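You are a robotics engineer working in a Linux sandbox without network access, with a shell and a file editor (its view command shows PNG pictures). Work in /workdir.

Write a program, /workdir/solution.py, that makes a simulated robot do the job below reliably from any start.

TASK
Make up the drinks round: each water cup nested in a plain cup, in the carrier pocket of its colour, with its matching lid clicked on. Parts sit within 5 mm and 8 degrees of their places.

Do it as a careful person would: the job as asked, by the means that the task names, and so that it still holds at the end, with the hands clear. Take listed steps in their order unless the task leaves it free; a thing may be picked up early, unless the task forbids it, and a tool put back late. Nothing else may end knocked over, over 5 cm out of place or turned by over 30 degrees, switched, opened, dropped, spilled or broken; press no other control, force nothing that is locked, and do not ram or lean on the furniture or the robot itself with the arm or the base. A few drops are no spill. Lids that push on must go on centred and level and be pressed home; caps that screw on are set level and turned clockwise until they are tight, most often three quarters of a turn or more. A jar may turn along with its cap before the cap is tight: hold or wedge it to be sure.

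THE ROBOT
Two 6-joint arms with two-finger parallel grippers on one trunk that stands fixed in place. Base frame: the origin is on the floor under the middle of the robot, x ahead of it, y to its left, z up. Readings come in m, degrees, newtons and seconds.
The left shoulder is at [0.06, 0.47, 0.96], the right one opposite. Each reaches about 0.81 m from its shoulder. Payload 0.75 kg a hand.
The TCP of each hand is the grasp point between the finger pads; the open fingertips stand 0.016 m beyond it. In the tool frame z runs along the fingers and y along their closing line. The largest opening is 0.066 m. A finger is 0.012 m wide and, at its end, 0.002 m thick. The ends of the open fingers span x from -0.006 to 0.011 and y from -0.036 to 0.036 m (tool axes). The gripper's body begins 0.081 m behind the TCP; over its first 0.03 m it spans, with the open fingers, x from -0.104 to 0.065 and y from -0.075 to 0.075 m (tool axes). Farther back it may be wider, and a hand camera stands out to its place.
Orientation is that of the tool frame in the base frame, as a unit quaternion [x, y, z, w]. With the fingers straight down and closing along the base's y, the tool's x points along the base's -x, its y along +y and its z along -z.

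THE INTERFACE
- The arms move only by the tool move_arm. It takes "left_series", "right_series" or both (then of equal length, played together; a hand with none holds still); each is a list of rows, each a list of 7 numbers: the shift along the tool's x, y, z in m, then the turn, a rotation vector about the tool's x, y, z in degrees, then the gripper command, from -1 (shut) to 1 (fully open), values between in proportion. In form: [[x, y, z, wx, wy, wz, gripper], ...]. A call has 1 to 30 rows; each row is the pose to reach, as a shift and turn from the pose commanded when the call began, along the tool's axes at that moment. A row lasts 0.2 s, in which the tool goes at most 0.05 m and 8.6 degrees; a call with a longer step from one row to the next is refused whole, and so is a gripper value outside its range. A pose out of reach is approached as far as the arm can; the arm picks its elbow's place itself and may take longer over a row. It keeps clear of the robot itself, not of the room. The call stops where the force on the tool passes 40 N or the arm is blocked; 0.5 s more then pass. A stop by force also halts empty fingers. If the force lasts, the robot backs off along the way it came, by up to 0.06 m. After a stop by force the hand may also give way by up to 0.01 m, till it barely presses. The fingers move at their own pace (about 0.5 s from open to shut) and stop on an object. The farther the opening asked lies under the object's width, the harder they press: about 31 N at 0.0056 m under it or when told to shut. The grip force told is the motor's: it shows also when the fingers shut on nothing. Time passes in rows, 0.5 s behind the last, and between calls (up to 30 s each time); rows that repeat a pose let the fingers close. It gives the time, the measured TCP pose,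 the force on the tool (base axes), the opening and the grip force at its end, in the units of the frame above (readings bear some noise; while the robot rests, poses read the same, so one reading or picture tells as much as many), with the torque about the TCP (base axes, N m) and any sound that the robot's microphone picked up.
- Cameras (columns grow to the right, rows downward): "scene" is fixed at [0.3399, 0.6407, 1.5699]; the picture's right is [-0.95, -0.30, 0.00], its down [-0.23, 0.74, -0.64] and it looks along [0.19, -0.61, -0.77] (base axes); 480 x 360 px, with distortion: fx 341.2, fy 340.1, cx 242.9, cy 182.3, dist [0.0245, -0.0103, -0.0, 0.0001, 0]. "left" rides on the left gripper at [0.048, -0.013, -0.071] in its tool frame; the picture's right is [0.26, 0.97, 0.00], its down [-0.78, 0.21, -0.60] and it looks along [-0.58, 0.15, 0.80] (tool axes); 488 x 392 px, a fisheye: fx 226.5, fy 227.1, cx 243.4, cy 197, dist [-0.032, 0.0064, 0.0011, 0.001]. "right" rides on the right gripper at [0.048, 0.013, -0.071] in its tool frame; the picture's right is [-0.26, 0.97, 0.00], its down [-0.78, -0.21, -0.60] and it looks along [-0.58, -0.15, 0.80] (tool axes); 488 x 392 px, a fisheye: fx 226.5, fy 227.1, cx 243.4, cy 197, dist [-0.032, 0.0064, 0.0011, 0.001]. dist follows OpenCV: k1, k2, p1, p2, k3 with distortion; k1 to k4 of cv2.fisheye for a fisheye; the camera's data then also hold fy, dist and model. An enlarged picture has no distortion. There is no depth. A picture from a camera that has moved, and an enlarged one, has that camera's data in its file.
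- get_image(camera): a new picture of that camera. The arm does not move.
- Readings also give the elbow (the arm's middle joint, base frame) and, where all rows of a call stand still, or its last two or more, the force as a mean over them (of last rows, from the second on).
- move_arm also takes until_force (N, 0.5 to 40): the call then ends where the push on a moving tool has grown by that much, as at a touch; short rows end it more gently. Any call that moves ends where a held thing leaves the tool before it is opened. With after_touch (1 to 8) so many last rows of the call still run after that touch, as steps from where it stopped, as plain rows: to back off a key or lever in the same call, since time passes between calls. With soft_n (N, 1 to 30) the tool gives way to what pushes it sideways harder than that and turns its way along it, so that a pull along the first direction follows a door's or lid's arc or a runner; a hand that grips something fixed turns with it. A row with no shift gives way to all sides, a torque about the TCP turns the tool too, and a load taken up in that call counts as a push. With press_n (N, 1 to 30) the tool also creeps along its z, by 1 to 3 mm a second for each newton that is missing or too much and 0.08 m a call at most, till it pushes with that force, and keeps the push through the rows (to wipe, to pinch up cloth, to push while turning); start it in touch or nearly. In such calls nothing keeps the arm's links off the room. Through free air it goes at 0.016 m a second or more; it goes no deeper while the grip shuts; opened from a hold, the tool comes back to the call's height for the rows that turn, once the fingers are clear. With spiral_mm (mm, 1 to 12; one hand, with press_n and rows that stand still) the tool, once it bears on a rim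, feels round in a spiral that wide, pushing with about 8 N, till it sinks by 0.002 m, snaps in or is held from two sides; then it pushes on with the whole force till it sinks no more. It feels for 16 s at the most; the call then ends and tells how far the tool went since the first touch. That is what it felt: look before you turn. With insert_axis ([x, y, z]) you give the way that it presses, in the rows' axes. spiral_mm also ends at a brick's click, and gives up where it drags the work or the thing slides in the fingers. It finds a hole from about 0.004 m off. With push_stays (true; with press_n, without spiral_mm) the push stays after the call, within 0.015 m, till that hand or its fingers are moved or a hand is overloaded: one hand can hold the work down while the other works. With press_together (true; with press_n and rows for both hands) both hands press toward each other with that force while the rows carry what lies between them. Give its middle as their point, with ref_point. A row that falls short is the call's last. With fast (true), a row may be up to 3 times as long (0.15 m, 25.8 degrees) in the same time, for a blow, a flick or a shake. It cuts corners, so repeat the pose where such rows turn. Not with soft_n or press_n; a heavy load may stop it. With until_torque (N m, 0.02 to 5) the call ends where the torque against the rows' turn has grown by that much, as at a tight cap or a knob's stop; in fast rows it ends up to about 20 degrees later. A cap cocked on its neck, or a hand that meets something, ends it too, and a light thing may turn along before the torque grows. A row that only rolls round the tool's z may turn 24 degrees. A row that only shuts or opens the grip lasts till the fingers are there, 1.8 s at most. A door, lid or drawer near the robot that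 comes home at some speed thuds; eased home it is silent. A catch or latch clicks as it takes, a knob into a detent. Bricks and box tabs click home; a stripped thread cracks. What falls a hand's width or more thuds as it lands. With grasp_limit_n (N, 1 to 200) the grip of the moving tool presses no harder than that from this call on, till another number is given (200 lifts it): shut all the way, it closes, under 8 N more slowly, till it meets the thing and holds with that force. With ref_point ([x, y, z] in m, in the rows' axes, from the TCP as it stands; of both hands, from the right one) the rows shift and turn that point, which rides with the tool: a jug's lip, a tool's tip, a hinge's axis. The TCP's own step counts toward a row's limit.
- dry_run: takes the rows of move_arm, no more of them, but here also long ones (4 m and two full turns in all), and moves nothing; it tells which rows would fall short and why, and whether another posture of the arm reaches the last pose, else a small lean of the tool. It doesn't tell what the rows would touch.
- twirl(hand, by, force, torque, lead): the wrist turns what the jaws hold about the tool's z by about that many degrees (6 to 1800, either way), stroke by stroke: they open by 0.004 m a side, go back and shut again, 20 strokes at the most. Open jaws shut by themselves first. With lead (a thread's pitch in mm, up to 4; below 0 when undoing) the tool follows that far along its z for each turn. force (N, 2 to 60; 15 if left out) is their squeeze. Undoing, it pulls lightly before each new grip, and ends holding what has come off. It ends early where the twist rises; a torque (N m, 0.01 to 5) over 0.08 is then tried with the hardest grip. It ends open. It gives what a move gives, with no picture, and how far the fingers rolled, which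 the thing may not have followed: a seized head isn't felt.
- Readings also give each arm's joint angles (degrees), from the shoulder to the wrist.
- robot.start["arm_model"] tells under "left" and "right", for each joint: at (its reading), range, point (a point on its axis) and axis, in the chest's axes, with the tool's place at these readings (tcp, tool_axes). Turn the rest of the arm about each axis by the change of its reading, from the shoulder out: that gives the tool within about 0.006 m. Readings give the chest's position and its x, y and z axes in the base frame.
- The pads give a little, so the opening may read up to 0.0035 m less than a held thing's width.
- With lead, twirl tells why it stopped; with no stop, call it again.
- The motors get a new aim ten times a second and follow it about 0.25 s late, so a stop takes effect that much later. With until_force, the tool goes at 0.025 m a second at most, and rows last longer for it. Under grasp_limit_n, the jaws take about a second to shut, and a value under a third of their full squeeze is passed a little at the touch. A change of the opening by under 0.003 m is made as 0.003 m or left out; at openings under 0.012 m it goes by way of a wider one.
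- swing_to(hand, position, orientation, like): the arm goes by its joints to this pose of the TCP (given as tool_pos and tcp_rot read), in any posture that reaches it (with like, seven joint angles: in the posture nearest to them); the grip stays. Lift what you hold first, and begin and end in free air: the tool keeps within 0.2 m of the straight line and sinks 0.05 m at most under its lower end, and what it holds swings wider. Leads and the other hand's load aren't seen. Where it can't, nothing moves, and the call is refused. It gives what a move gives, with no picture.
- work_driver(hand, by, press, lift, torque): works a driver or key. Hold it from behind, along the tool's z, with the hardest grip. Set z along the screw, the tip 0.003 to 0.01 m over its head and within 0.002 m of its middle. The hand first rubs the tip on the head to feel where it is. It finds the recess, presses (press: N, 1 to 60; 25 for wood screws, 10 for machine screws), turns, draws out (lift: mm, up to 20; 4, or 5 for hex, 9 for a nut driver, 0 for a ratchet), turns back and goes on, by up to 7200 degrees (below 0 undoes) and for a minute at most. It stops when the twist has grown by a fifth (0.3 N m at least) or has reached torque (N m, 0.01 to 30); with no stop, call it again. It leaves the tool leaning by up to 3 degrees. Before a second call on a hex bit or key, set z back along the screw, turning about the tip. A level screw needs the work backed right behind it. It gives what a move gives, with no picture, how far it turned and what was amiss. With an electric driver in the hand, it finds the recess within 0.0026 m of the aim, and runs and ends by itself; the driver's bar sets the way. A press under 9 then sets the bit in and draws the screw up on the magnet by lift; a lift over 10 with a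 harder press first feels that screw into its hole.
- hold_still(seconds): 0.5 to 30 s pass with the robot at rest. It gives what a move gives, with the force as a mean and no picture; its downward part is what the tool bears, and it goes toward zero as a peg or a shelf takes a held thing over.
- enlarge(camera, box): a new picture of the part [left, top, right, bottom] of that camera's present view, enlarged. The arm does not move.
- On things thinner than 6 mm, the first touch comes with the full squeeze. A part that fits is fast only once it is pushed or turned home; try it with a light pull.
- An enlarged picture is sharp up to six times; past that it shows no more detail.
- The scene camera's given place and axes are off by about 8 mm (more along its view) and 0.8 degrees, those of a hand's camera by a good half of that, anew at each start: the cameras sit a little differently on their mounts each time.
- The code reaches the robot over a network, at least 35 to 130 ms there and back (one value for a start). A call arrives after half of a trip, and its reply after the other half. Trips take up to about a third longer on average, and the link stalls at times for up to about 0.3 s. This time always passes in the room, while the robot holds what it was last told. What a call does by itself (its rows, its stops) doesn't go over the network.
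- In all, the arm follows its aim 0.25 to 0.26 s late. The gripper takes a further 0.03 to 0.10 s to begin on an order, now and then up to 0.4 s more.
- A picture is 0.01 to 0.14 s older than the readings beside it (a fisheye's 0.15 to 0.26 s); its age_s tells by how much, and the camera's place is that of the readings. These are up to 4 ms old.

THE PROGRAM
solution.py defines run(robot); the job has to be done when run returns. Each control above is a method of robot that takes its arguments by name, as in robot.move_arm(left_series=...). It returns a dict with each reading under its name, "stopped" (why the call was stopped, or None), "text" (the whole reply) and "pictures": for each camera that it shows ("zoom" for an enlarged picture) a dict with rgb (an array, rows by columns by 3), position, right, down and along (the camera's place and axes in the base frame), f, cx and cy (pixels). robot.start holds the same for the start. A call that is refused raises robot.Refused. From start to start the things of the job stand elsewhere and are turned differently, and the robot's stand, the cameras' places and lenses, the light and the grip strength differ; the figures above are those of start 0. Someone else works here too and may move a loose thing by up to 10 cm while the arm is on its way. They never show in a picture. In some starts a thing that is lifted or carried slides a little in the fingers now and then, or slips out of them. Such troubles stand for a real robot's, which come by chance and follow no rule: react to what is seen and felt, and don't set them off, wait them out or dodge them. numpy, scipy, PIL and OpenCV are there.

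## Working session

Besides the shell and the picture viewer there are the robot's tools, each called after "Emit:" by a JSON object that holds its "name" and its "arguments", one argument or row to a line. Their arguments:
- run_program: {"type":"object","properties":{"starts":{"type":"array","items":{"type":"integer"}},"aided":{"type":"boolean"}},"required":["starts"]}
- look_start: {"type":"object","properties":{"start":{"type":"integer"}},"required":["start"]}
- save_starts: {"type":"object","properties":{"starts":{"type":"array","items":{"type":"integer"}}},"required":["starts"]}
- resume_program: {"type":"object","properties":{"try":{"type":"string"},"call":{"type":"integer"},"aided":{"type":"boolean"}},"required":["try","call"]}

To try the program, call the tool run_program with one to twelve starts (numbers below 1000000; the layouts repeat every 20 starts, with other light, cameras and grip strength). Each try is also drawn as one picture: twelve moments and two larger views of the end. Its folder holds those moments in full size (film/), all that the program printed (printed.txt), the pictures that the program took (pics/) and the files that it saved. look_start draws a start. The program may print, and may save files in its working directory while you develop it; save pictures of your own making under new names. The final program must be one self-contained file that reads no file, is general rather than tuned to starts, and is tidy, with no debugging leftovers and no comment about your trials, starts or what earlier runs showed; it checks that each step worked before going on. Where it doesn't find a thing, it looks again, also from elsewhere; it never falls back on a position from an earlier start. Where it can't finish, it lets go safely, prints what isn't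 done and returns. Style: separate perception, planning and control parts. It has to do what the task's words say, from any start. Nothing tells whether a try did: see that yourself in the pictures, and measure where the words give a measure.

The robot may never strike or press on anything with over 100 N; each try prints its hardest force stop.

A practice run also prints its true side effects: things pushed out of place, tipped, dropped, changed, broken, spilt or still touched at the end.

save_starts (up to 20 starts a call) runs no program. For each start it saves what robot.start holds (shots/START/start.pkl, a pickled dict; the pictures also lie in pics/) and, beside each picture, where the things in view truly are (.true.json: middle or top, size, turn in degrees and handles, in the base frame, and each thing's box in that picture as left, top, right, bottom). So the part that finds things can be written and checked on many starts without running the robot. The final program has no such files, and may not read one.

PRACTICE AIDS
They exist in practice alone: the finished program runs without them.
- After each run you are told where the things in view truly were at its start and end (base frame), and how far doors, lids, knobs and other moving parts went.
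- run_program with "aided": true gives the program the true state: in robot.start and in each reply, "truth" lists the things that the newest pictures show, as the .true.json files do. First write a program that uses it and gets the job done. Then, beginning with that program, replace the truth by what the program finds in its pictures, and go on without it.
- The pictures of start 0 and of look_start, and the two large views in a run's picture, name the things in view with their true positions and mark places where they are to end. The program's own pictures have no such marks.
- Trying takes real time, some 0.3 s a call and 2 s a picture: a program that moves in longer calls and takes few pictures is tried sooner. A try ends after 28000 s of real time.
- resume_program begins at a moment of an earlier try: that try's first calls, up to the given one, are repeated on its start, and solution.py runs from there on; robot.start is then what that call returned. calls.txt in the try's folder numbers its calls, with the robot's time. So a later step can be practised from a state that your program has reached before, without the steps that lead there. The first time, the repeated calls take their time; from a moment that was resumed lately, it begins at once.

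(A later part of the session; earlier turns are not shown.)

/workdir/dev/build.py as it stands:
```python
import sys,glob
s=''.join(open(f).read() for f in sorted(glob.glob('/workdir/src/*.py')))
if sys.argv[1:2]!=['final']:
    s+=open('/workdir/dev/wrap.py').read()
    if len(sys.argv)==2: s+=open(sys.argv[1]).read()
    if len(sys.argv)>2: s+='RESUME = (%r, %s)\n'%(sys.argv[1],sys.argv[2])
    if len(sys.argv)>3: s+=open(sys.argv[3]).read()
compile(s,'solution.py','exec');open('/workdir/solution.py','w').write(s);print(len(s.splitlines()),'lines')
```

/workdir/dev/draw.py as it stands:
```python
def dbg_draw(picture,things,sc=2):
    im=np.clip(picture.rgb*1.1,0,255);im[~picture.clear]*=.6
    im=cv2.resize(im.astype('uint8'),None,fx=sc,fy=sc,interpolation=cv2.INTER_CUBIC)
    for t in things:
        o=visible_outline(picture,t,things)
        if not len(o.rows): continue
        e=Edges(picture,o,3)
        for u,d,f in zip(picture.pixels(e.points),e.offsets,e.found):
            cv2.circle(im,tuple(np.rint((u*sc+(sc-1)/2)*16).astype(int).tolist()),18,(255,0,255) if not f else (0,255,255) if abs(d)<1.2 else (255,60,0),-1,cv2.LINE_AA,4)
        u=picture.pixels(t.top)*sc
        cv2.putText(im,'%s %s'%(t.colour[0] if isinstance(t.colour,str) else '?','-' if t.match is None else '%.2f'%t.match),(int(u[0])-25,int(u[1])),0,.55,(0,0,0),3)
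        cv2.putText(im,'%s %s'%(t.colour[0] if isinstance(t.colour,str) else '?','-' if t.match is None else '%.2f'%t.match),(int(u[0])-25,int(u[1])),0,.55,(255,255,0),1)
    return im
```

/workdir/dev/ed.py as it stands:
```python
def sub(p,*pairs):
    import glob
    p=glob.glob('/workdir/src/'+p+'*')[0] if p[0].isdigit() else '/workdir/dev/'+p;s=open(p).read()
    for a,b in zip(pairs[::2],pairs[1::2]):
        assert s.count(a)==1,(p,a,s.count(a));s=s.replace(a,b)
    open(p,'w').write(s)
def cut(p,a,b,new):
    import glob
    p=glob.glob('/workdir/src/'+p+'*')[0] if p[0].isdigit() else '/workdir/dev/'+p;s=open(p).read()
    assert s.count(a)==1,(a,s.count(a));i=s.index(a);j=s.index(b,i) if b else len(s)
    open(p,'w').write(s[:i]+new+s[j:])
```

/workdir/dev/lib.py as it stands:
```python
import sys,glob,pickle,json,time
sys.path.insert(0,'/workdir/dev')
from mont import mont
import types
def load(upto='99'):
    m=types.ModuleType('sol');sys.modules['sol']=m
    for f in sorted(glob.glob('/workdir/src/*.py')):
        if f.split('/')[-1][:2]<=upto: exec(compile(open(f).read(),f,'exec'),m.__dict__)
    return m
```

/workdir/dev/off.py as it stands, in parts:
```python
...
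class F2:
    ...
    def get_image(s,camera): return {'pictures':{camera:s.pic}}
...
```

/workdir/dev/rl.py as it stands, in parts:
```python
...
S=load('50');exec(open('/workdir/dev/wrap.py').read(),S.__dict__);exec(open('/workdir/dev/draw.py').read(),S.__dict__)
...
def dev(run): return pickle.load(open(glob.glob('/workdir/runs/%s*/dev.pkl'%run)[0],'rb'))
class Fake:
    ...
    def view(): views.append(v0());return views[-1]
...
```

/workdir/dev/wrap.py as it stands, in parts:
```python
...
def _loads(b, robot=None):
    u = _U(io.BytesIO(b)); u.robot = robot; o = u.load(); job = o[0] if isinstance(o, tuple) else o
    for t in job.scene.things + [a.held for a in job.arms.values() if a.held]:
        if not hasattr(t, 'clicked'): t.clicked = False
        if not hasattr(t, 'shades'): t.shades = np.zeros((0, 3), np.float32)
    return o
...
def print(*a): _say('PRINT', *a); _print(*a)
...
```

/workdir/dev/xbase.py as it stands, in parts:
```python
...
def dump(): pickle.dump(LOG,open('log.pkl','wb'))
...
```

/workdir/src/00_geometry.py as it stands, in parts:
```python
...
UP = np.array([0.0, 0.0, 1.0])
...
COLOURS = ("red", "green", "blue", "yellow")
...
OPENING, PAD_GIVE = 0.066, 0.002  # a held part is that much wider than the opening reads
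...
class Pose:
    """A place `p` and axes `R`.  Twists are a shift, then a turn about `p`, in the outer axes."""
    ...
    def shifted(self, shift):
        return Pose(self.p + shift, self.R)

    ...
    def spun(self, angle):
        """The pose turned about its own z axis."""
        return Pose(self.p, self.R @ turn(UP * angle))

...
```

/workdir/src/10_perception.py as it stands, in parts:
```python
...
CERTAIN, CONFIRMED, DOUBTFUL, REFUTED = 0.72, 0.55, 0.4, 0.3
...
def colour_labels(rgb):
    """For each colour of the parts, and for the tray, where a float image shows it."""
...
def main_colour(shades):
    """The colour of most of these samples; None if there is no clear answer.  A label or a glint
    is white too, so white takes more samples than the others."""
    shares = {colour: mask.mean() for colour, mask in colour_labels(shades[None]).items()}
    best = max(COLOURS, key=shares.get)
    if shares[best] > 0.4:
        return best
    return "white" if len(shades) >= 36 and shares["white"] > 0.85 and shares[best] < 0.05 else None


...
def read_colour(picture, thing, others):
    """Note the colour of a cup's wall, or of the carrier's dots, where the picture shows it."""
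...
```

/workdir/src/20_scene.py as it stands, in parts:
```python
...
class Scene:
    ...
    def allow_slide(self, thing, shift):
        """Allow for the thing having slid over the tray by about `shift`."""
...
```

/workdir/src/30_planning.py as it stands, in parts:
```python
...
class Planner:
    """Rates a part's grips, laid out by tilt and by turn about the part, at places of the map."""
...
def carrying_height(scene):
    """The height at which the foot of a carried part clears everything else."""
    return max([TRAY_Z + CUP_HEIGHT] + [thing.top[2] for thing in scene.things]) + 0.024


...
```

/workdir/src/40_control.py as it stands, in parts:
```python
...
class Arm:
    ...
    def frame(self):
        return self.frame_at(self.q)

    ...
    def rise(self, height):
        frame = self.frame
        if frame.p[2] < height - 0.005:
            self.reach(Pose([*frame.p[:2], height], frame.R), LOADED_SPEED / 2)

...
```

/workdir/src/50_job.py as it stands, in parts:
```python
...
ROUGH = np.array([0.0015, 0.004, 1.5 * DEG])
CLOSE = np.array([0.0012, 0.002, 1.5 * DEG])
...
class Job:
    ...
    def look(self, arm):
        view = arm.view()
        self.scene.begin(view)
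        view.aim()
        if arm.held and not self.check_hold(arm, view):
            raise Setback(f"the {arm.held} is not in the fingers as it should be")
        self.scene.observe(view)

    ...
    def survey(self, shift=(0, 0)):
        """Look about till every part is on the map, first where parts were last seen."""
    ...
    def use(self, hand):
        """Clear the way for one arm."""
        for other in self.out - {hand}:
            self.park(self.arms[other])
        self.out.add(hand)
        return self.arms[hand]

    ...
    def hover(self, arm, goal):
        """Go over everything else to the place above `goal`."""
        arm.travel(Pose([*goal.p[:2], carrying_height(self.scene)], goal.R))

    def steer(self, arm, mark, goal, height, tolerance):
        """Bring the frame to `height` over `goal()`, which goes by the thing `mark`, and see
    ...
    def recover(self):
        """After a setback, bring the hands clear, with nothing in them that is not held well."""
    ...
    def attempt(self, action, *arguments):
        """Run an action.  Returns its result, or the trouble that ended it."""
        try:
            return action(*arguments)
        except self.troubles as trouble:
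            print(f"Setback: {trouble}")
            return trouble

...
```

```bash
cd /workdir/dev && cat > c1.py <<'E'
from rl import *
rows=[]
for p in sorted(glob.glob('/workdir/runs/03[015]_*/dev.pkl')+glob.glob('/workdir/runs/040_*/dev.pkl')):
    D=pickle.load(open(p,'rb'));Ls=D['looks'][:40]
    jobs=[S._loads(L['state'],Fake(L)) for L in Ls]
    ref=next((j for j in jobs if not j.missing),None)
    if ref is None: continue
    ref=[(t.pose.p,t.colour) for t in ref.scene.loose if t.kind=='cup']
    for k,(L,nx) in enumerate(zip(Ls,jobs[1:])):
        # the state before the next look has this look's result
        j=S._loads(L['state'],Fake(L));arm=j.arms[L['hand']];sc=nx.scene
        if sc.bodies[L['hand']].mount is None: continue
        arm.body=sc.bodies[L['hand']];v=arm.view()
        for t in sc.loose:
            if t.kind=='cup' and t.match is not None and t.match>CONFIRMED:
                c=[c for q,c in ref if np.linalg.norm(q-t.pose.p)<.02]
                t.shades=np.zeros((0,3),np.float32);read_colour(v.picture,t,sc.located+v.held)
                if c and len(t.shades): rows.append((p.split('/')[-2],k,c[0],t.shades,tuple(np.round(t.pose.p[:2],2))))
pickle.dump(rows,open('/tmp/shades.pkl','wb'));print(len(rows))
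E
python3 c1.py; cat > c2.py <<'E'
from rl import *
rows=pickle.load(open('/tmp/shades.pkl','rb'));np.set_printoptions(precision=2)
for col in COLOURS+('white',):
    for lo,hi in ((20,36),(36,55),(55,300)):
        R=[{k:m.mean() for k,m in colour_labels(r[3][None]).items()} for r in rows if r[2]==col and lo<=len(r[3])<hi]
        own=[r[col] for r in R];oth=[max(r[c] for c in COLOURS if c!=col) for r in R]
        print(col,lo,len(R),'own',np.percentile(own,[0,2,10,50]),'other',np.percentile(oth,[90,99,100]),'white',np.percentile([r['white'] for r in R],[50,98,100]))
E
python3 c2.py
```

```text
2078
red 20 14 own [0.32 0.33 0.34 0.68] other [0.   0.15 0.17] white [0.07 0.29 0.31]
red 36 27 own [0.46 0.53 0.66 0.81] other [0. 0. 0.] white [0.02 0.13 0.15]
red 55 82 own [0.56 0.59 0.64 0.76] other [0. 0. 0.] white [0.04 0.09 0.09]
green 20 7 own [0.48 0.48 0.48 0.79] other [0. 0. 0.] white [0.28 0.46 0.48]
green 36 24 own [0.38 0.4  0.57 0.75] other [0. 0. 0.] white [0.19 0.57 0.57]
green 55 183 own [0.49 0.53 0.67 0.79] other [0. 0. 0.] white [0.14 0.3  0.37]
blue 20 28 own [0.04 0.07 0.28 0.71] other [0. 0. 0.] white [0.09 0.83 0.84]
blue 36 57 own [0.34 0.43 0.56 0.69] other [0. 0. 0.] white [0.19 0.4  0.59]
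blue 55 182 own [0.38 0.48 0.55 0.71] other [0. 0. 0.] white [0.19 0.42 0.44]
yellow 20 19 own [0.61 0.62 0.67 0.83] other [0. 0. 0.] white [0.   0.13 0.15]
yellow 36 50 own [0.38 0.53 0.63 0.77] other [0. 0. 0.] white [0.02 0.08 0.1 ]
yellow 55 267 own [0.3  0.38 0.69 0.83] other [0. 0. 0.] white [0.03 0.52 0.63]
white 20 98 own [1. 1. 1. 1.] other [0. 0. 0.] white [1. 1. 1.]
white 36 247 own [0.87 0.98 1.   1.  ] other [0. 0. 0.] white [1. 1. 1.]
white 55 793 own [0.83 0.98 1.   1.  ] other [0. 0. 0.] white [1. 1. 1.]
```

```bash
cd /workdir/dev && python3 - <<'E'
from ed import *
sub('10',"    if shares[best] > 0.4:\n","    if shares[best] > 0.3:\n",'shares["white"] > 0.85 and shares[best] < 0.05','shares["white"] > 0.9 and shares[best] < 0.03','''    """The colour of most of these samples; None if there is no clear answer.  A label or a glint
    is white too, so white takes more samples than the others."""''','''    """The colour that these samples show; None if there is no clear answer.  A label or a glint
    is white too, so white takes more evidence than the other colours."""''')
E
python3 off.py 039_start67 040_start67 0 40 | cut -c1-230 | tail -4
cat > e14.py <<'E'
import random
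def _prepare(job, thing):
    scene = job.scene
    pick = min((Planner(scene, thing, p).pick(False) for p in range(4)), key=lambda p: p.cost)
    if not np.isfinite(pick.cost): return None
    arm = job.use(pick.hand); arm.grip, arm.fingers, yaw = pick.grip, OPENING, thing.pose.yaw
    goal = lambda: Pose(thing.pose.p).spun(yaw)
    job.hover(arm, goal()); job.look(arm)
    job.steer(arm, thing, goal, 0.024, 2 * ROUGH)
    return arm, goal
def _try(arm, f, *a, **kw):
    n = arm.robot.n
    try: f(*a, **kw); s = ''
    except Setback as e: s = 'S' + str(e).split('row')[-1][:3].strip()
    return '%.1f/%.1f%s%s%s' % (arm.opening * 1000, arm.reply[arm.hand + '_finger_force'], '+' * (arm.robot.n - n - 1), s, '!' + arm.reply['heard'] if arm.reply.get('heard') else '')
def fresh(job, R):
    global HOLDS
    for _ in range(8):
        if job.attempt(job.find_carrier) is True: break
    job.survey(); cups = [t for t in job.scene.loose if str(t) == 'plain cup']; res = []
    for thing in cups:
        job.scene.allow_slide(thing, .002)
        got = job.attempt(_prepare, job, thing)
        if not isinstance(got, tuple): job.recover(); continue
        arm, goal = got
        for rep in range(10):
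            HOLDS = ((8,), (8, 4, 4))[rep % 2]
            job.scene.allow_slide(thing, .002)
            if job.attempt(job.steer, arm, thing, goal, 0, 1.5 * CLOSE): break
            g = goal(); a = _try(arm, arm.set_fingers, .055, 10); ok = arm.gripping
            b = _try(arm, arm.reach, g.shifted(.04 * UP), .065)
            if not arm.in_step: _try(arm, arm.resync)
            r = R.get_image(camera=arm.hand); z = min((t for t in r['truth'] if t['name'] == 'plain cup'), key=lambda t: np.linalg.norm(np.array(t['centre'][:2]) - arm.frame.p[:2]))['centre'][2]
            res.append('%d %s %s %s %s' % (rep % 2, a, 'grip' if ok else 'MISS', b, 'LOST' if z < .795 else 'held'))
            if z >= .795: _try(arm, arm.settle, g, ROUGH * [2, .6, 1])
            _try(arm, arm.set_fingers, OPENING)
        open('res.txt', 'w').write('\n'.join(res) + '\n')
        arm.rise(carrying_height(job.scene))
E
python3 build.py e14.py
```

```text
33 right pc(561,75):- pc(588,209):- pc(378,97):- pc(385,215):- bwc(366,-351):100 rwc(416,-451):96 gwc(519,-404):99 ywc(544,-292):- []
35 right pc(561,75):- pc(588,209):- pc(378,97):- pc(385,215):- bwc(366,-351):- rwc(417,-451):100 gwc(519,-404):98 ywc(544,-291):98 []
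38 right pc(561,75):- pc(588,210):- pc(378,97):86 pc(385,215):- bwc(366,-351):- rwc(417,-451):- gwc(519,-404):100 ywc(545,-291):91 []
40 right pc(561,75):- pc(588,210):- pc(378,97):- pc(385,215):- bwc(366,-351):100 rwc(417,-450):- gwc(520,-404):99 ywc(545,-291):94 []
2071 lines
```

Emit:
{"name": "run_program", "arguments": {
  "starts": [76,71,72,62],
  "aided": true
}}

```text
start 76: the program ran to its end; ended at 541 s after 357 calls; force stops 0; side effects: none; picture: runs/041_start76/film.png
truly, at the start (base frame, m): cup carrier middle [0.481, 0.149, 0.771], turned 180.0 degrees; plain cup middle [0.509, 0.291, 0.786], turned -89.0 degrees; water cup middle [0.339, -0.141, 0.786], turned 140.0 degrees; plain cup middle [0.543, 0.409, 0.786], turned 122.0 degrees; water cup middle [0.455, -0.097, 0.786], turned -7.0 degrees; plain cup middle [0.356, 0.326, 0.786], turned 150.0 degrees; water cup middle [0.439, -0.252, 0.786], turned 131.0 degrees; plain cup middle [0.383, 0.416, 0.786], turned 99.0 degrees; water cup middle [0.544, -0.09, 0.786], turned 122.0 degrees; cup lid middle [0.331, 0.042, 0.763], turned -89.0 degrees; cup lid middle [0.327, 0.222, 0.763], turned -89.0 degrees; cup lid middle [0.333, -0.048, 0.763], turned -89.0 degrees; cup lid middle [0.329, 0.132, 0.763], turned -89.0 degrees; drinks tray middle [0.438, 0.089, 0.754], turned -89.0 degrees
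truly, at the end (base frame, m): cup carrier middle [0.481, 0.149, 0.771], turned 180.0 degrees; plain cup middle [0.515, 0.283, 0.786], turned -87.0 degrees; water cup middle [0.339, -0.141, 0.786], turned 140.0 degrees; plain cup middle [0.533, 0.406, 0.786], turned 129.0 degrees; water cup middle [0.455, -0.097, 0.786], turned -7.0 degrees; plain cup middle [0.352, 0.321, 0.786], turned 151.0 degrees; water cup middle [0.439, -0.252, 0.786], turned 131.0 degrees; plain cup middle [0.384, 0.4, 0.786], turned 95.0 degrees; water cup middle [0.544, -0.09, 0.786], turned 122.0 degrees; cup lid middle [0.331, 0.042, 0.763], turned -89.0 degrees; cup lid middle [0.327, 0.222, 0.763], turned -89.0 degrees; cup lid middle [0.333, -0.048, 0.763], turned -89.0 degrees; cup lid middle [0.329, 0.132, 0.763], turned -89.0 degrees; drinks tray middle [0.438, 0.089, 0.754], turned -89.0 degrees; drinks leaflet middle [0.768, 0.09, 0.883], turned -90.0 degrees
Setback: the plain cup has moved
calls 357 looks 58 robot time 541.0 wall 480

start 71: the program ran to its end; ended at 620 s after 425 calls; force stops 0; side effects: none; picture: runs/041_start71/film.png
truly, at the start (base frame, m): cup carrier middle [0.587, -0.072, 0.771], turned -90.0 degrees; plain cup middle [0.67, 0.08, 0.786], turned 10.0 degrees; water cup middle [0.453, -0.394, 0.786], turned 77.0 degrees; plain cup middle [0.674, 0.258, 0.786], turned 98.0 degrees; water cup middle [0.54, -0.236, 0.786], turned -11.0 degrees; plain cup middle [0.541, 0.126, 0.786], turned -90.0 degrees; water cup middle [0.598, -0.356, 0.786], turned -55.0 degrees; plain cup middle [0.411, 0.169, 0.786], turned 128.0 degrees; water cup middle [0.643, -0.256, 0.786], turned -22.0 degrees; cup lid middle [0.434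, -0.118, 0.763], turned -90.0 degrees; cup lid middle [0.433, 0.062, 0.763], turned -90.0 degrees; cup lid middle [0.422, -0.27, 0.763], turned 84.0 degrees; cup lid middle [0.434, -0.028, 0.763], turned -90.0 degrees; drinks tray middle [0.542, -0.072, 0.754], turned -90.0 degrees
truly, at the end (base frame, m): cup carrier middle [0.587, -0.072, 0.771], turned -90.0 degrees; plain cup middle [0.676, 0.08, 0.788], turned 9.0 degrees; water cup middle [0.453, -0.394, 0.786], turned 77.0 degrees; plain cup middle [0.675, 0.266, 0.788], turned 98.0 degrees; water cup middle [0.54, -0.236, 0.786], turned -11.0 degrees; plain cup middle [0.545, 0.118, 0.786], turned -91.0 degrees; water cup middle [0.598, -0.356, 0.786], turned -55.0 degrees; plain cup middle [0.413, 0.169, 0.786], turned 125.0 degrees; water cup middle [0.643, -0.256, 0.786], turned -22.0 degrees; cup lid middle [0.434, -0.118, 0.763], turned -90.0 degrees; cup lid middle [0.433, 0.062, 0.763], turned -90.0 degrees; cup lid middle [0.422, -0.27, 0.763], turned 84.0 degrees; cup lid middle [0.434, -0.028, 0.763], turned -90.0 degrees; drinks tray middle [0.542, -0.072, 0.754], turned -90.0 degrees
calls 425 looks 71 robot time 620.0 wall 528

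start 72: the program ran to its end; ended at 593 s after 402 calls; force stops 0; side effects: none; picture: runs/041_start72/film.png
truly, at the start (base frame, m): cup carrier middle [0.488, 0.05, 0.771], turned -174.0 degrees; plain cup middle [0.522, 0.255, 0.786], turned 108.0 degrees; water cup middle [0.347, -0.252, 0.786], turned 41.0 degrees; plain cup middle [0.422, 0.335, 0.786], turned -14.0 degrees; water cup middle [0.397, -0.164, 0.786], turned -91.0 degrees; plain cup middle [0.402, 0.236, 0.786], turned -91.0 degrees; water cup middle [0.574, -0.266, 0.786], turned 138.0 degrees; plain cup middle [0.336, 0.316, 0.786], turned -84.0 degrees; water cup middle [0.528, -0.139, 0.786], turned 46.0 degrees; cup lid middle [0.336, -0.008, 0.763], turned -91.0 degrees; cup lid middle [0.338, 0.172, 0.763], turned -91.0 degrees; cup lid middle [0.335, -0.098, 0.763], turned -91.0 degrees; cup lid middle [0.337, 0.082, 0.763], turned -91.0 degrees; drinks tray middle [0.444, 0.036, 0.754], turned -91.0 degrees
truly, at the end (base frame, m): cup carrier middle [0.488, 0.05, 0.771], turned -174.0 degrees; plain cup middle [0.514, 0.255, 0.786], turned 110.0 degrees; water cup middle [0.347, -0.252, 0.786], turned 41.0 degrees; plain cup middle [0.419, 0.337, 0.786], turned -10.0 degrees; water cup middle [0.397, -0.164, 0.786], turned -91.0 degrees; plain cup middle [0.399, 0.239, 0.786], turned -95.0 degrees; water cup middle [0.574, -0.266, 0.786], turned 138.0 degrees; plain cup middle [0.334, 0.319, 0.786], turned -85.0 degrees; water cup middle [0.528, -0.139, 0.786], turned 46.0 degrees; cup lid middle [0.336, -0.008, 0.763], turned -91.0 degrees; cup lid middle [0.338, 0.172, 0.763], turned -91.0 degrees; cup lid middle [0.335, -0.098, 0.763],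 turned -91.0 degrees; cup lid middle [0.337, 0.082, 0.763], turned -91.0 degrees; drinks tray middle [0.444, 0.036, 0.754], turned -91.0 degrees; drinks leaflet middle [0.771, 0.065, 0.883], turned -96.0 degrees
calls 402 looks 66 robot time 593.0 wall 511

start 62: the program ran to its end; ended at 572 s after 387 calls; force stops 0; side effects: none; picture: runs/041_start62/film.png
truly, at the start (base frame, m): cup carrier middle [0.476, -0.055, 0.771], turned -90.0 degrees; plain cup middle [0.526, 0.097, 0.786], turned 154.0 degrees; water cup middle [0.367, -0.342, 0.786], turned 7.0 degrees; plain cup middle [0.504, 0.25, 0.786], turned -90.0 degrees; water cup middle [0.387, -0.256, 0.786], turned -90.0 degrees; plain cup middle [0.297, 0.21, 0.786], turned -8.0 degrees; water cup middle [0.495, -0.394, 0.786], turned -112.0 degrees; plain cup middle [0.412, 0.253, 0.786], turned 134.0 degrees; water cup middle [0.549, -0.259, 0.786], turned 127.0 degrees; cup lid middle [0.319, 0.098, 0.763], turned 48.0 degrees; cup lid middle [0.424, 0.13, 0.763], turned 179.0 degrees; cup lid middle [0.323, -0.191, 0.763], turned -90.0 degrees; cup lid middle [0.322, -0.011, 0.763], turned -90.0 degrees; drinks tray middle [0.431, -0.055, 0.754], turned -90.0 degrees
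truly, at the end (base frame, m): cup carrier middle [0.476, -0.055, 0.771], turned -90.0 degrees; plain cup middle [0.525, 0.097, 0.786], turned 149.0 degrees; water cup middle [0.367, -0.342, 0.786], turned 7.0 degrees; plain cup middle [0.51, 0.255, 0.786], turned -89.0 degrees; water cup middle [0.387, -0.256, 0.786], turned -90.0 degrees; plain cup middle [0.301, 0.207, 0.786], turned -4.0 degrees; water cup middle [0.495, -0.394, 0.786], turned -112.0 degrees; plain cup middle [0.414, 0.253, 0.786], turned 137.0 degrees; water cup middle [0.549, -0.259, 0.786], turned 127.0 degrees; cup lid middle [0.319, 0.098, 0.763], turned 48.0 degrees; cup lid middle [0.424, 0.13, 0.763], turned 179.0 degrees; cup lid middle [0.323, -0.191, 0.763], turned -90.0 degrees; cup lid middle [0.322, -0.011, 0.763], turned -90.0 degrees; drinks tray middle [0.431, -0.055, 0.754], turned -90.0 degrees; drinks leaflet middle [0.763, -0.014, 0.883], turned -97.0 degrees
calls 387 looks 60 robot time 572.0 wall 500
```

```bash
cd /workdir/runs && cat 041*/res.txt | awk '{k=$1" "$3" "$5" "($4~/S/?"stop":""); c[k]++} END{for(k in c)print k,c[k]}' | sort; grep "MISS\|LOST\|S[0-9]\|!\|++" 041*/res.txt | cut -c10-
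```

```text
0 MISS LOST  4
0 MISS held  4
0 grip LOST  14
0 grip LOST stop 1
0 grip held  55
0 grip held stop 1
1 MISS LOST  2
1 MISS held  3
1 grip LOST  1
1 grip held  72
62/res.txt:0 55.8/0.2 MISS 55.4/1.5 held
62/res.txt:0 56.6/1.9 grip 55.0/0.0 LOST
62/res.txt:0 55.0/0.1 MISS 55.4/1.3 held
62/res.txt:0 52.6/3.5 grip 54.6/0.1 LOST
71/res.txt:0 55.2/1.4 grip 55.2/1.4S2 LOST
71/res.txt:0 55.4/0.8 grip 54.7/0.1 LOST
71/res.txt:0 55.2/0.5 grip 55.0/1.1S9 held
71/res.txt:0 55.2/0.0 MISS 55.2/0.2 LOST
71/res.txt:0 55.2/0.4 MISS 55.0/0.1 LOST
72/res.txt:1 55.3/0.0+ MISS 55.3/0.0 LOST
72/res.txt:0 49.9/9.6 grip 55.1/0.0 LOST
72/res.txt:0 56.0/1.9 grip 55.3/0.1 LOST
72/res.txt:0 55.6/1.4 grip 55.1/0.1 LOST
72/res.txt:1 55.3/0.2+ MISS 55.1/0.0 LOST
72/res.txt:0 55.6/1.3 grip 54.7/0.1 LOST
72/res.txt:0 56.2/1.7 grip 55.1/0.1 LOST
72/res.txt:0 55.6/1.5 grip 55.1/0.1 LOST
76/res.txt:0 55.4/0.0 MISS 55.1/0.0 LOST
76/res.txt:0 54.8/0.0 MISS 55.1/1.3 held
76/res.txt:0 54.8/0.0 MISS 55.4/1.3 held
76/res.txt:1 54.5/0.0+ MISS 55.1/0.8 held
76/res.txt:0 56.0/1.9 grip 54.8/0.0 LOST
76/res.txt:0 56.3/1.1 grip 54.8/0.1 LOST
76/res.txt:1 55.4/0.2+ MISS 54.5/1.4 held
76/res.txt:0 54.2/2.1 grip 54.8/0.1 LOST
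76/res.txt:0 55.1/0.2 MISS 53.9/0.2 LOST
76/res.txt:0 56.3/0.8 grip 54.8/0.0 LOST
76/res.txt:1 54.8/1.9+ grip 55.1/0.0 LOST
76/res.txt:0 49.3/9.1 grip 54.8/0.1 LOST
76/res.txt:1 54.5/0.0+ MISS 55.1/1.4 held
```

```bash
cd /workdir; ls src dev; wc -l src/*; cat src/40_control.py
```

```text
dev:
a9.py
build.py
c1.py
c2.py
draw.py
e1.py
e10.py
e11.py
e12.py
e13.py
e14.py
e2.py
e3.py
e4.py
e5.py
e6.py
e7.py
e8.py
e9.py
ed.py
ev.py
final_v1.py
g1.py
g2.py
h1.py
h2.py
k1.py
kin0.py
lib.py
m1.py
m2.py
m3.py
m4.py
m5.py
mont.py
o2.py
o3.py
o4.py
off.py
p1.py
q1.py
q2.py
q3.py
rl.py
s1.py
s10.py
s2.py
s3.py
s4.py
s5.py
s6.py
s7.py
s8.py
s9.py
sheet.py
t1.py
t2.py
t3.py
t4.py
t5.py
t6.py
t7.py
t8.py
tmp.py
tr.py
trk0.py
wrap.py
x1.py
xbase.py
y1.py
z.py
z1.py
z2.py
z3.py
z4.py
z5.py
z6.py
z7.py
z8.py
z9.py

src:
00_geometry.py
10_perception.py
20_scene.py
30_planning.py
40_control.py
50_job.py
  227 src/00_geometry.py
  498 src/10_perception.py
  380 src/20_scene.py
  207 src/30_planning.py
  270 src/40_control.py
  331 src/50_job.py
 1913 total
# ======================================================================================
# Control: moving a soft arm to true poses, and working its fingers and camera
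# ======================================================================================

ROW_TIME, ROW_SHIFT, ROW_TURN = 0.2, 0.048, 8.3 * DEG
MOST_ROWS, MOST_TURN = 30, 150 * DEG  # of one call
FREE_SPEED, LOADED_SPEED, FINE_SPEED = 0.2, 0.13, 0.04
STIFFNESS = np.array([0.75, 4.0, 3.5, 0.6, 1.5, 0.4]) / DEG  # of the joints, in N m per radian


HOLDS = (8, 4, 4)


class Setback(Exception):
    """A step did not work out, and the job has to go on from a fresh look."""


def tool_reading(reply, hand):
    return Pose(reply[f"{hand}_tool_pos"], Rotation.from_quat(reply[f"{hand}_tcp_rot"]).as_matrix())


class Arm:
    """One arm.  It steers the frame of the part that it holds, or is about to take."""

    def __init__(self, robot, hand, body):
        self.robot, self.hand, self.body, self.chain = robot, hand, body, body.chain
        self.grip = Pose([0, 0, 0])  # the tool in the steered frame
        self.held = None
        self.clicks = 0  # how many it has heard
        self.fingers = OPENING  # the opening asked for
        self.command = tool_reading(robot.start, hand)  # the pose last asked for
        self.in_step = False  # whether that pose is known exactly
        self.lag_errors = np.zeros((2, 6))
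        self.read(robot.start)

    def read(self, reply):
        self.reply, self.opening = reply, reply[f"{self.hand}_opening"]
        angles = np.radians(reply[f"{self.hand}_joint angles"])[self.chain.used]
        self.q = self.chain.joints_at(tool_reading(reply, self.hand), angles)
        self.listen(reply)

    def listen(self, reply):
        self.clicks += any(sound in str(reply.get("heard")) for sound in ("snap", "click"))

    @property
    def gripping(self):
        return self.opening > self.fingers + 0.002 or self.reply[f"{self.hand}_finger_force"] > 0.45

    # ---- where the arm is, and where its joints have to go

    def frame_at(self, q):
        return self.body.tool(q)[0] @ self.grip.inverse()

    @property
    def frame(self):
        return self.frame_at(self.q)

    def posture(self, goal, near, yaw_slack=2 * DEG, roll_slack=8 * DEG):
        """Joint angles near `near` that put the frame at `goal`.  The slacks tell how freely the
        frame's yaw may differ, and how freely the forearm may roll."""
        weight = 1 / np.r_[[0.0001] * 3, 0.05 * DEG, 0.05 * DEG, yaw_slack]
        q, pull = near.copy(), np.diag(1 / np.r_[[30 * DEG] * 3, roll_slack, [30 * DEG] * 2])
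        for _ in range(12):
            tool, by_errors = self.body.tool(q)
            frame, jacobian = tool @ self.grip.inverse(), by_errors[:, :6]
            jacobian[:3] += np.cross(jacobian[3:].T, frame.p - tool.p).T
            wanted = np.r_[frame.twist_to(goal) * weight, pull @ (near - q)]
            rows = np.vstack([jacobian * weight[:, None], pull])
            step = np.linalg.lstsq(rows, wanted, rcond=None)[0]
            largest = np.abs(step).max()
            q += step * min(1, 8 * DEG / max(largest, 1e-9))
            q[2] = max(q[2], self.chain.zeros[2] + 8 * DEG)
            if largest < 0.02 * DEG:
                break
        return q

    def path_to(self, end, speed):
        """One posture a row, easing the frame round the shoulder to the posture `end`."""
        first, last = self.frame, self.frame_at(end)
        offsets = np.array([first.p, last.p]) - self.chain.shoulder
        polar = np.array([[math.hypot(x, y), math.atan2(y, x), z] for x, y, z in offsets])
        count = math.ceil(max(np.linalg.norm(last.p - first.p) / (speed * ROW_TIME),
                              np.abs(end - self.q).max() / (6 * DEG), 1e-3))
        ramp = min(count, 3)
        shares = np.convolve(np.ones(count), np.ones(ramp)).cumsum() / (count * ramp)
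        path = []
        for share in shares[:-1]:
            radius, angle, height = polar[0] + share * (polar[1] - polar[0])
            guess = self.q + share * (end - self.q)
            axes = self.frame_at(guess).R
            if self.held:
                upright = first.R[:, 2] + share * (last.R[:, 2] - first.R[:, 2])
                axes = turn(np.cross(axes[:, 2], upright)) @ axes
            place = self.chain.shoulder + [*turned(radius, 0, angle), height]
            path.append(self.posture(Pose(place, axes), guess, 90 * DEG))
        return path + [end]

    def lag(self, q, senses):
        """How far from its command friction and weight leave each joint, after it has turned
        forward (1) or back (-1).  A command half way between the two (0) holds it still."""
        tool, _, joints = self.chain.forward(q)
        masses = np.array([joints[2], joints[4], tool.p]) - self.chain.shoulder
        load = np.linalg.norm(masses[:, :2], axis=1) @ [0.4, 0.4, 0.2]
        forward, back = self.lag_errors + DEG * np.array([
            [-0.2, 1.37 * load - 0.24, 0.03, -0.25, -0.3, -0.25],
            [0.2, 4.8 * load + 0.59, 0.93, 0.25, 0.25, 0.25]])
        return (forward + back + senses * (forward - back)) / 2

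    # ---- moving

    def resync(self):
        """Make the robot's command known, by asking for the pose at which the tool is."""
        tool = self.chain.forward(self.q)[0]
        self.read(self.robot.swing_to(
            hand=self.hand, position=tool.p.tolist(),
            orientation=Rotation.from_matrix(tool.R).as_quat().tolist(),
            like=list(self.reply[f"{self.hand}_joint angles"])))
        self.command, self.in_step = tool, True

    def send(self, poses, **options):
        """Command these poses in turn, with rows put in where a step would be too long."""
        steps = [self.command]
        for pose in poses:
            before, twist = steps[-1], steps[-1].twist_to(pose)
            shift, angle = np.linalg.norm(twist.reshape(2, 3), axis=1)
            count = 1 + int(max(shift / ROW_SHIFT, angle / ROW_TURN))
            steps += [before.moved(twist * (k + 1) / count) for k in range(count)]
        steps.pop(0)
        while steps:
            rows, origin, twist = [], self.command, np.zeros(6)
            while steps and len(rows) < MOST_ROWS and np.linalg.norm(twist[3:]) < MOST_TURN:
                self.command = steps.pop(0)
                twist = origin.twist_to(self.command)
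                rows.append(np.r_[twist[:3] @ origin.R, twist[3:] @ origin.R / DEG,
                                  2 * self.fingers / OPENING - 1].tolist())
            self.read(self.robot.move_arm(**{f"{self.hand}_series": rows}, **options))
            fell_short = next((key for key in self.reply if "out of reach" in key), None)
            trouble = self.reply["stopped"] or fell_short
            if trouble:
                self.command, self.in_step = tool_reading(self.reply, self.hand), False
                if fell_short:
                    self.resync()
                raise Setback(f"the {self.hand} arm was stopped: {trouble}")

    def follow(self, path):
        """Take the joints through the postures of `path`, leading each by its lag."""
        track = np.array([self.q, *path])
        senses, mark, turning = np.zeros((len(path), 6)), self.q.copy(), np.zeros(6)
        for k, q in enumerate(path):
            moved = np.abs(q - mark) > 0.06 * DEG
            turning[moved], mark[moved] = np.sign(q - mark)[moved], q[moved]
            senses[k] = turning
        # The first row only takes up the slack, and the last two let the arm come to rest.
        senses = [senses[min(1, len(path) - 1)], *senses]
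        commands = [q - self.lag(q, sense) for q, sense in zip(track, senses)]
        self.send([self.chain.forward(q)[0] for q in commands + commands[-1:] * 2])
        miss = np.clip(self.q - path[-1], -0.5 * DEG, 0.5 * DEG) * self.in_step
        rolls = math.sin(self.q[4]) ** 2  # with a straight wrist, one roll stands in for the other
        self.lag_errors += 0.35 * miss * [1, 1, 1, rolls, 1, rolls] * [turning > 0, turning < 0]

    def travel(self, goal):
        """Go a long way, through free air."""
        if not self.in_step:
            self.resync()
        tool = goal @ self.grip
        near = self.chain.joints_for(self.chain.bends(tool.p, tool.R))
        if np.isnan(near).any():
            raise Setback(f"the {self.hand} arm cannot reach that far")
        speed = LOADED_SPEED if self.held else FREE_SPEED
        self.follow(self.path_to(self.posture(goal, near), speed))

    def reach(self, goal, speed=FINE_SPEED):
        """Go a short way, in a straight line.  The forearm follows small turns poorly while the
        wrist is straight, so a correction is left to the other joints."""
        correcting = np.linalg.norm(goal.p - self.frame.p) < 0.006
        end = self.posture(goal, self.q, roll_slack=(0.25 if correcting else 8) * DEG)
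        self.follow(self.path_to(end, speed))

    def miss(self, goal):
        """How far the frame is from `goal`: across, in height, and in lean."""
        twist = self.frame.twist_to(goal)
        return np.array([np.linalg.norm(twist[:2]), abs(twist[2]), np.linalg.norm(twist[3:5])])

    def settle(self, goal, tolerance):
        """Go to `goal`, and correct by the joints' readings till the frame is that near it."""
        if self.posture(goal, self.q)[2] < self.chain.zeros[2] + 14 * DEG:
            raise Setback(f"the {self.hand} arm would be stretched too far")
        learnt = self.lag_errors.copy()
        for attempt in range(5):
            before = self.frame.p
            self.reach(goal)
            if (self.miss(goal) < tolerance).all():
                return
            place = self.frame.p
            if attempt and place[2] > goal.p[2] + 0.005 and np.linalg.norm(place - before) < 0.001:
                self.lag_errors = learnt
                raise Setback(f"something is in the way of the {self.hand} hand")

    def lower(self, goal):
        """Go the last few millimetres down to `goal`, or till the held part rests on something."""
        learnt = self.lag_errors.copy()
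        for _ in range(3):
            self.reach(goal, FINE_SPEED / 3)
            if self.frame.p[2] < goal.p[2] + 0.0015:
                break
        self.lag_errors = learnt

    def rise(self, height):
        frame = self.frame
        if frame.p[2] < height - 0.005:
            self.reach(Pose([*frame.p[:2], height], frame.R), LOADED_SPEED / 2)

    def push(self, q, force):
        """Press straight down at the frame, by commanding the soft joints past the posture `q`."""
        lever = self.frame_at(q).p - self.body.tool(q)[0].p
        torques = -force * np.r_[UP, np.cross(lever, UP)] @ self.chain.forward(q)[1]
        command = q - self.lag(q, np.array([0, 1, 0, 0, 0, 0])) + torques / STIFFNESS
        pose = self.chain.forward(command)[0]
        self.send([self.command.moved(self.command.twist_to(pose) / 2)] + [pose] * 3)

    def set_fingers(self, opening, force=10.0):
        """Open or shut the fingers, with the joints held still."""
        self.fingers = opening
        still = self.chain.forward(self.q - self.lag(self.q, 0))[0]
        for rows in HOLDS:
            try:
                self.send([still] * rows, grasp_limit_n=force)
                return
            except Setback:
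                # A soft cup that flexes under the fingers can pass for one that has left them.
                if "left the tool" not in str(self.reply["stopped"]):
                    raise
                self.command = still

    def release(self, opening):
        """Open the fingers.  A tip that is caught inside a rim keeps them shut or pushes the hand
        aside; then they grip again, and are lifted out a little before the next try."""
        shut = self.fingers
        for _ in range(3):
            before = self.frame
            self.set_fingers(opening)
            aside = (self.frame.p - before.p) @ (before @ self.grip).R[:, 1]
            if self.opening > opening - 0.003 and abs(aside) < 0.002:
                return
            self.set_fingers(shut)
            self.reach(before.shifted(0.003 * UP))
        raise Setback(f"the fingers do not come free of the {self.held}")

    # ---- seeing

    def view(self):
        """A new picture, with the camera and the held part placed as they are believed to be."""
        reply = self.robot.get_image(camera=self.hand)
        self.listen(reply)
        picture = Picture(reply["pictures"][self.hand])
        if self.body.mount is None:
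            nominal = tool_reading(self.reply, self.hand).inverse() @ picture.pose
            mount, match = fit_mount(picture, nominal, self.opening)
            if match < CERTAIN:
                raise Setback(f"the {self.hand} fingers do not show clearly")
            self.body.mount = mount
        view = View(picture, self.body, self.q, [])
        view.aim()
        picture.mask_fingers(view.tool, self.opening)
        if self.held:
            self.held.pose = self.frame
            view.held.append(self.held)
        return view
```

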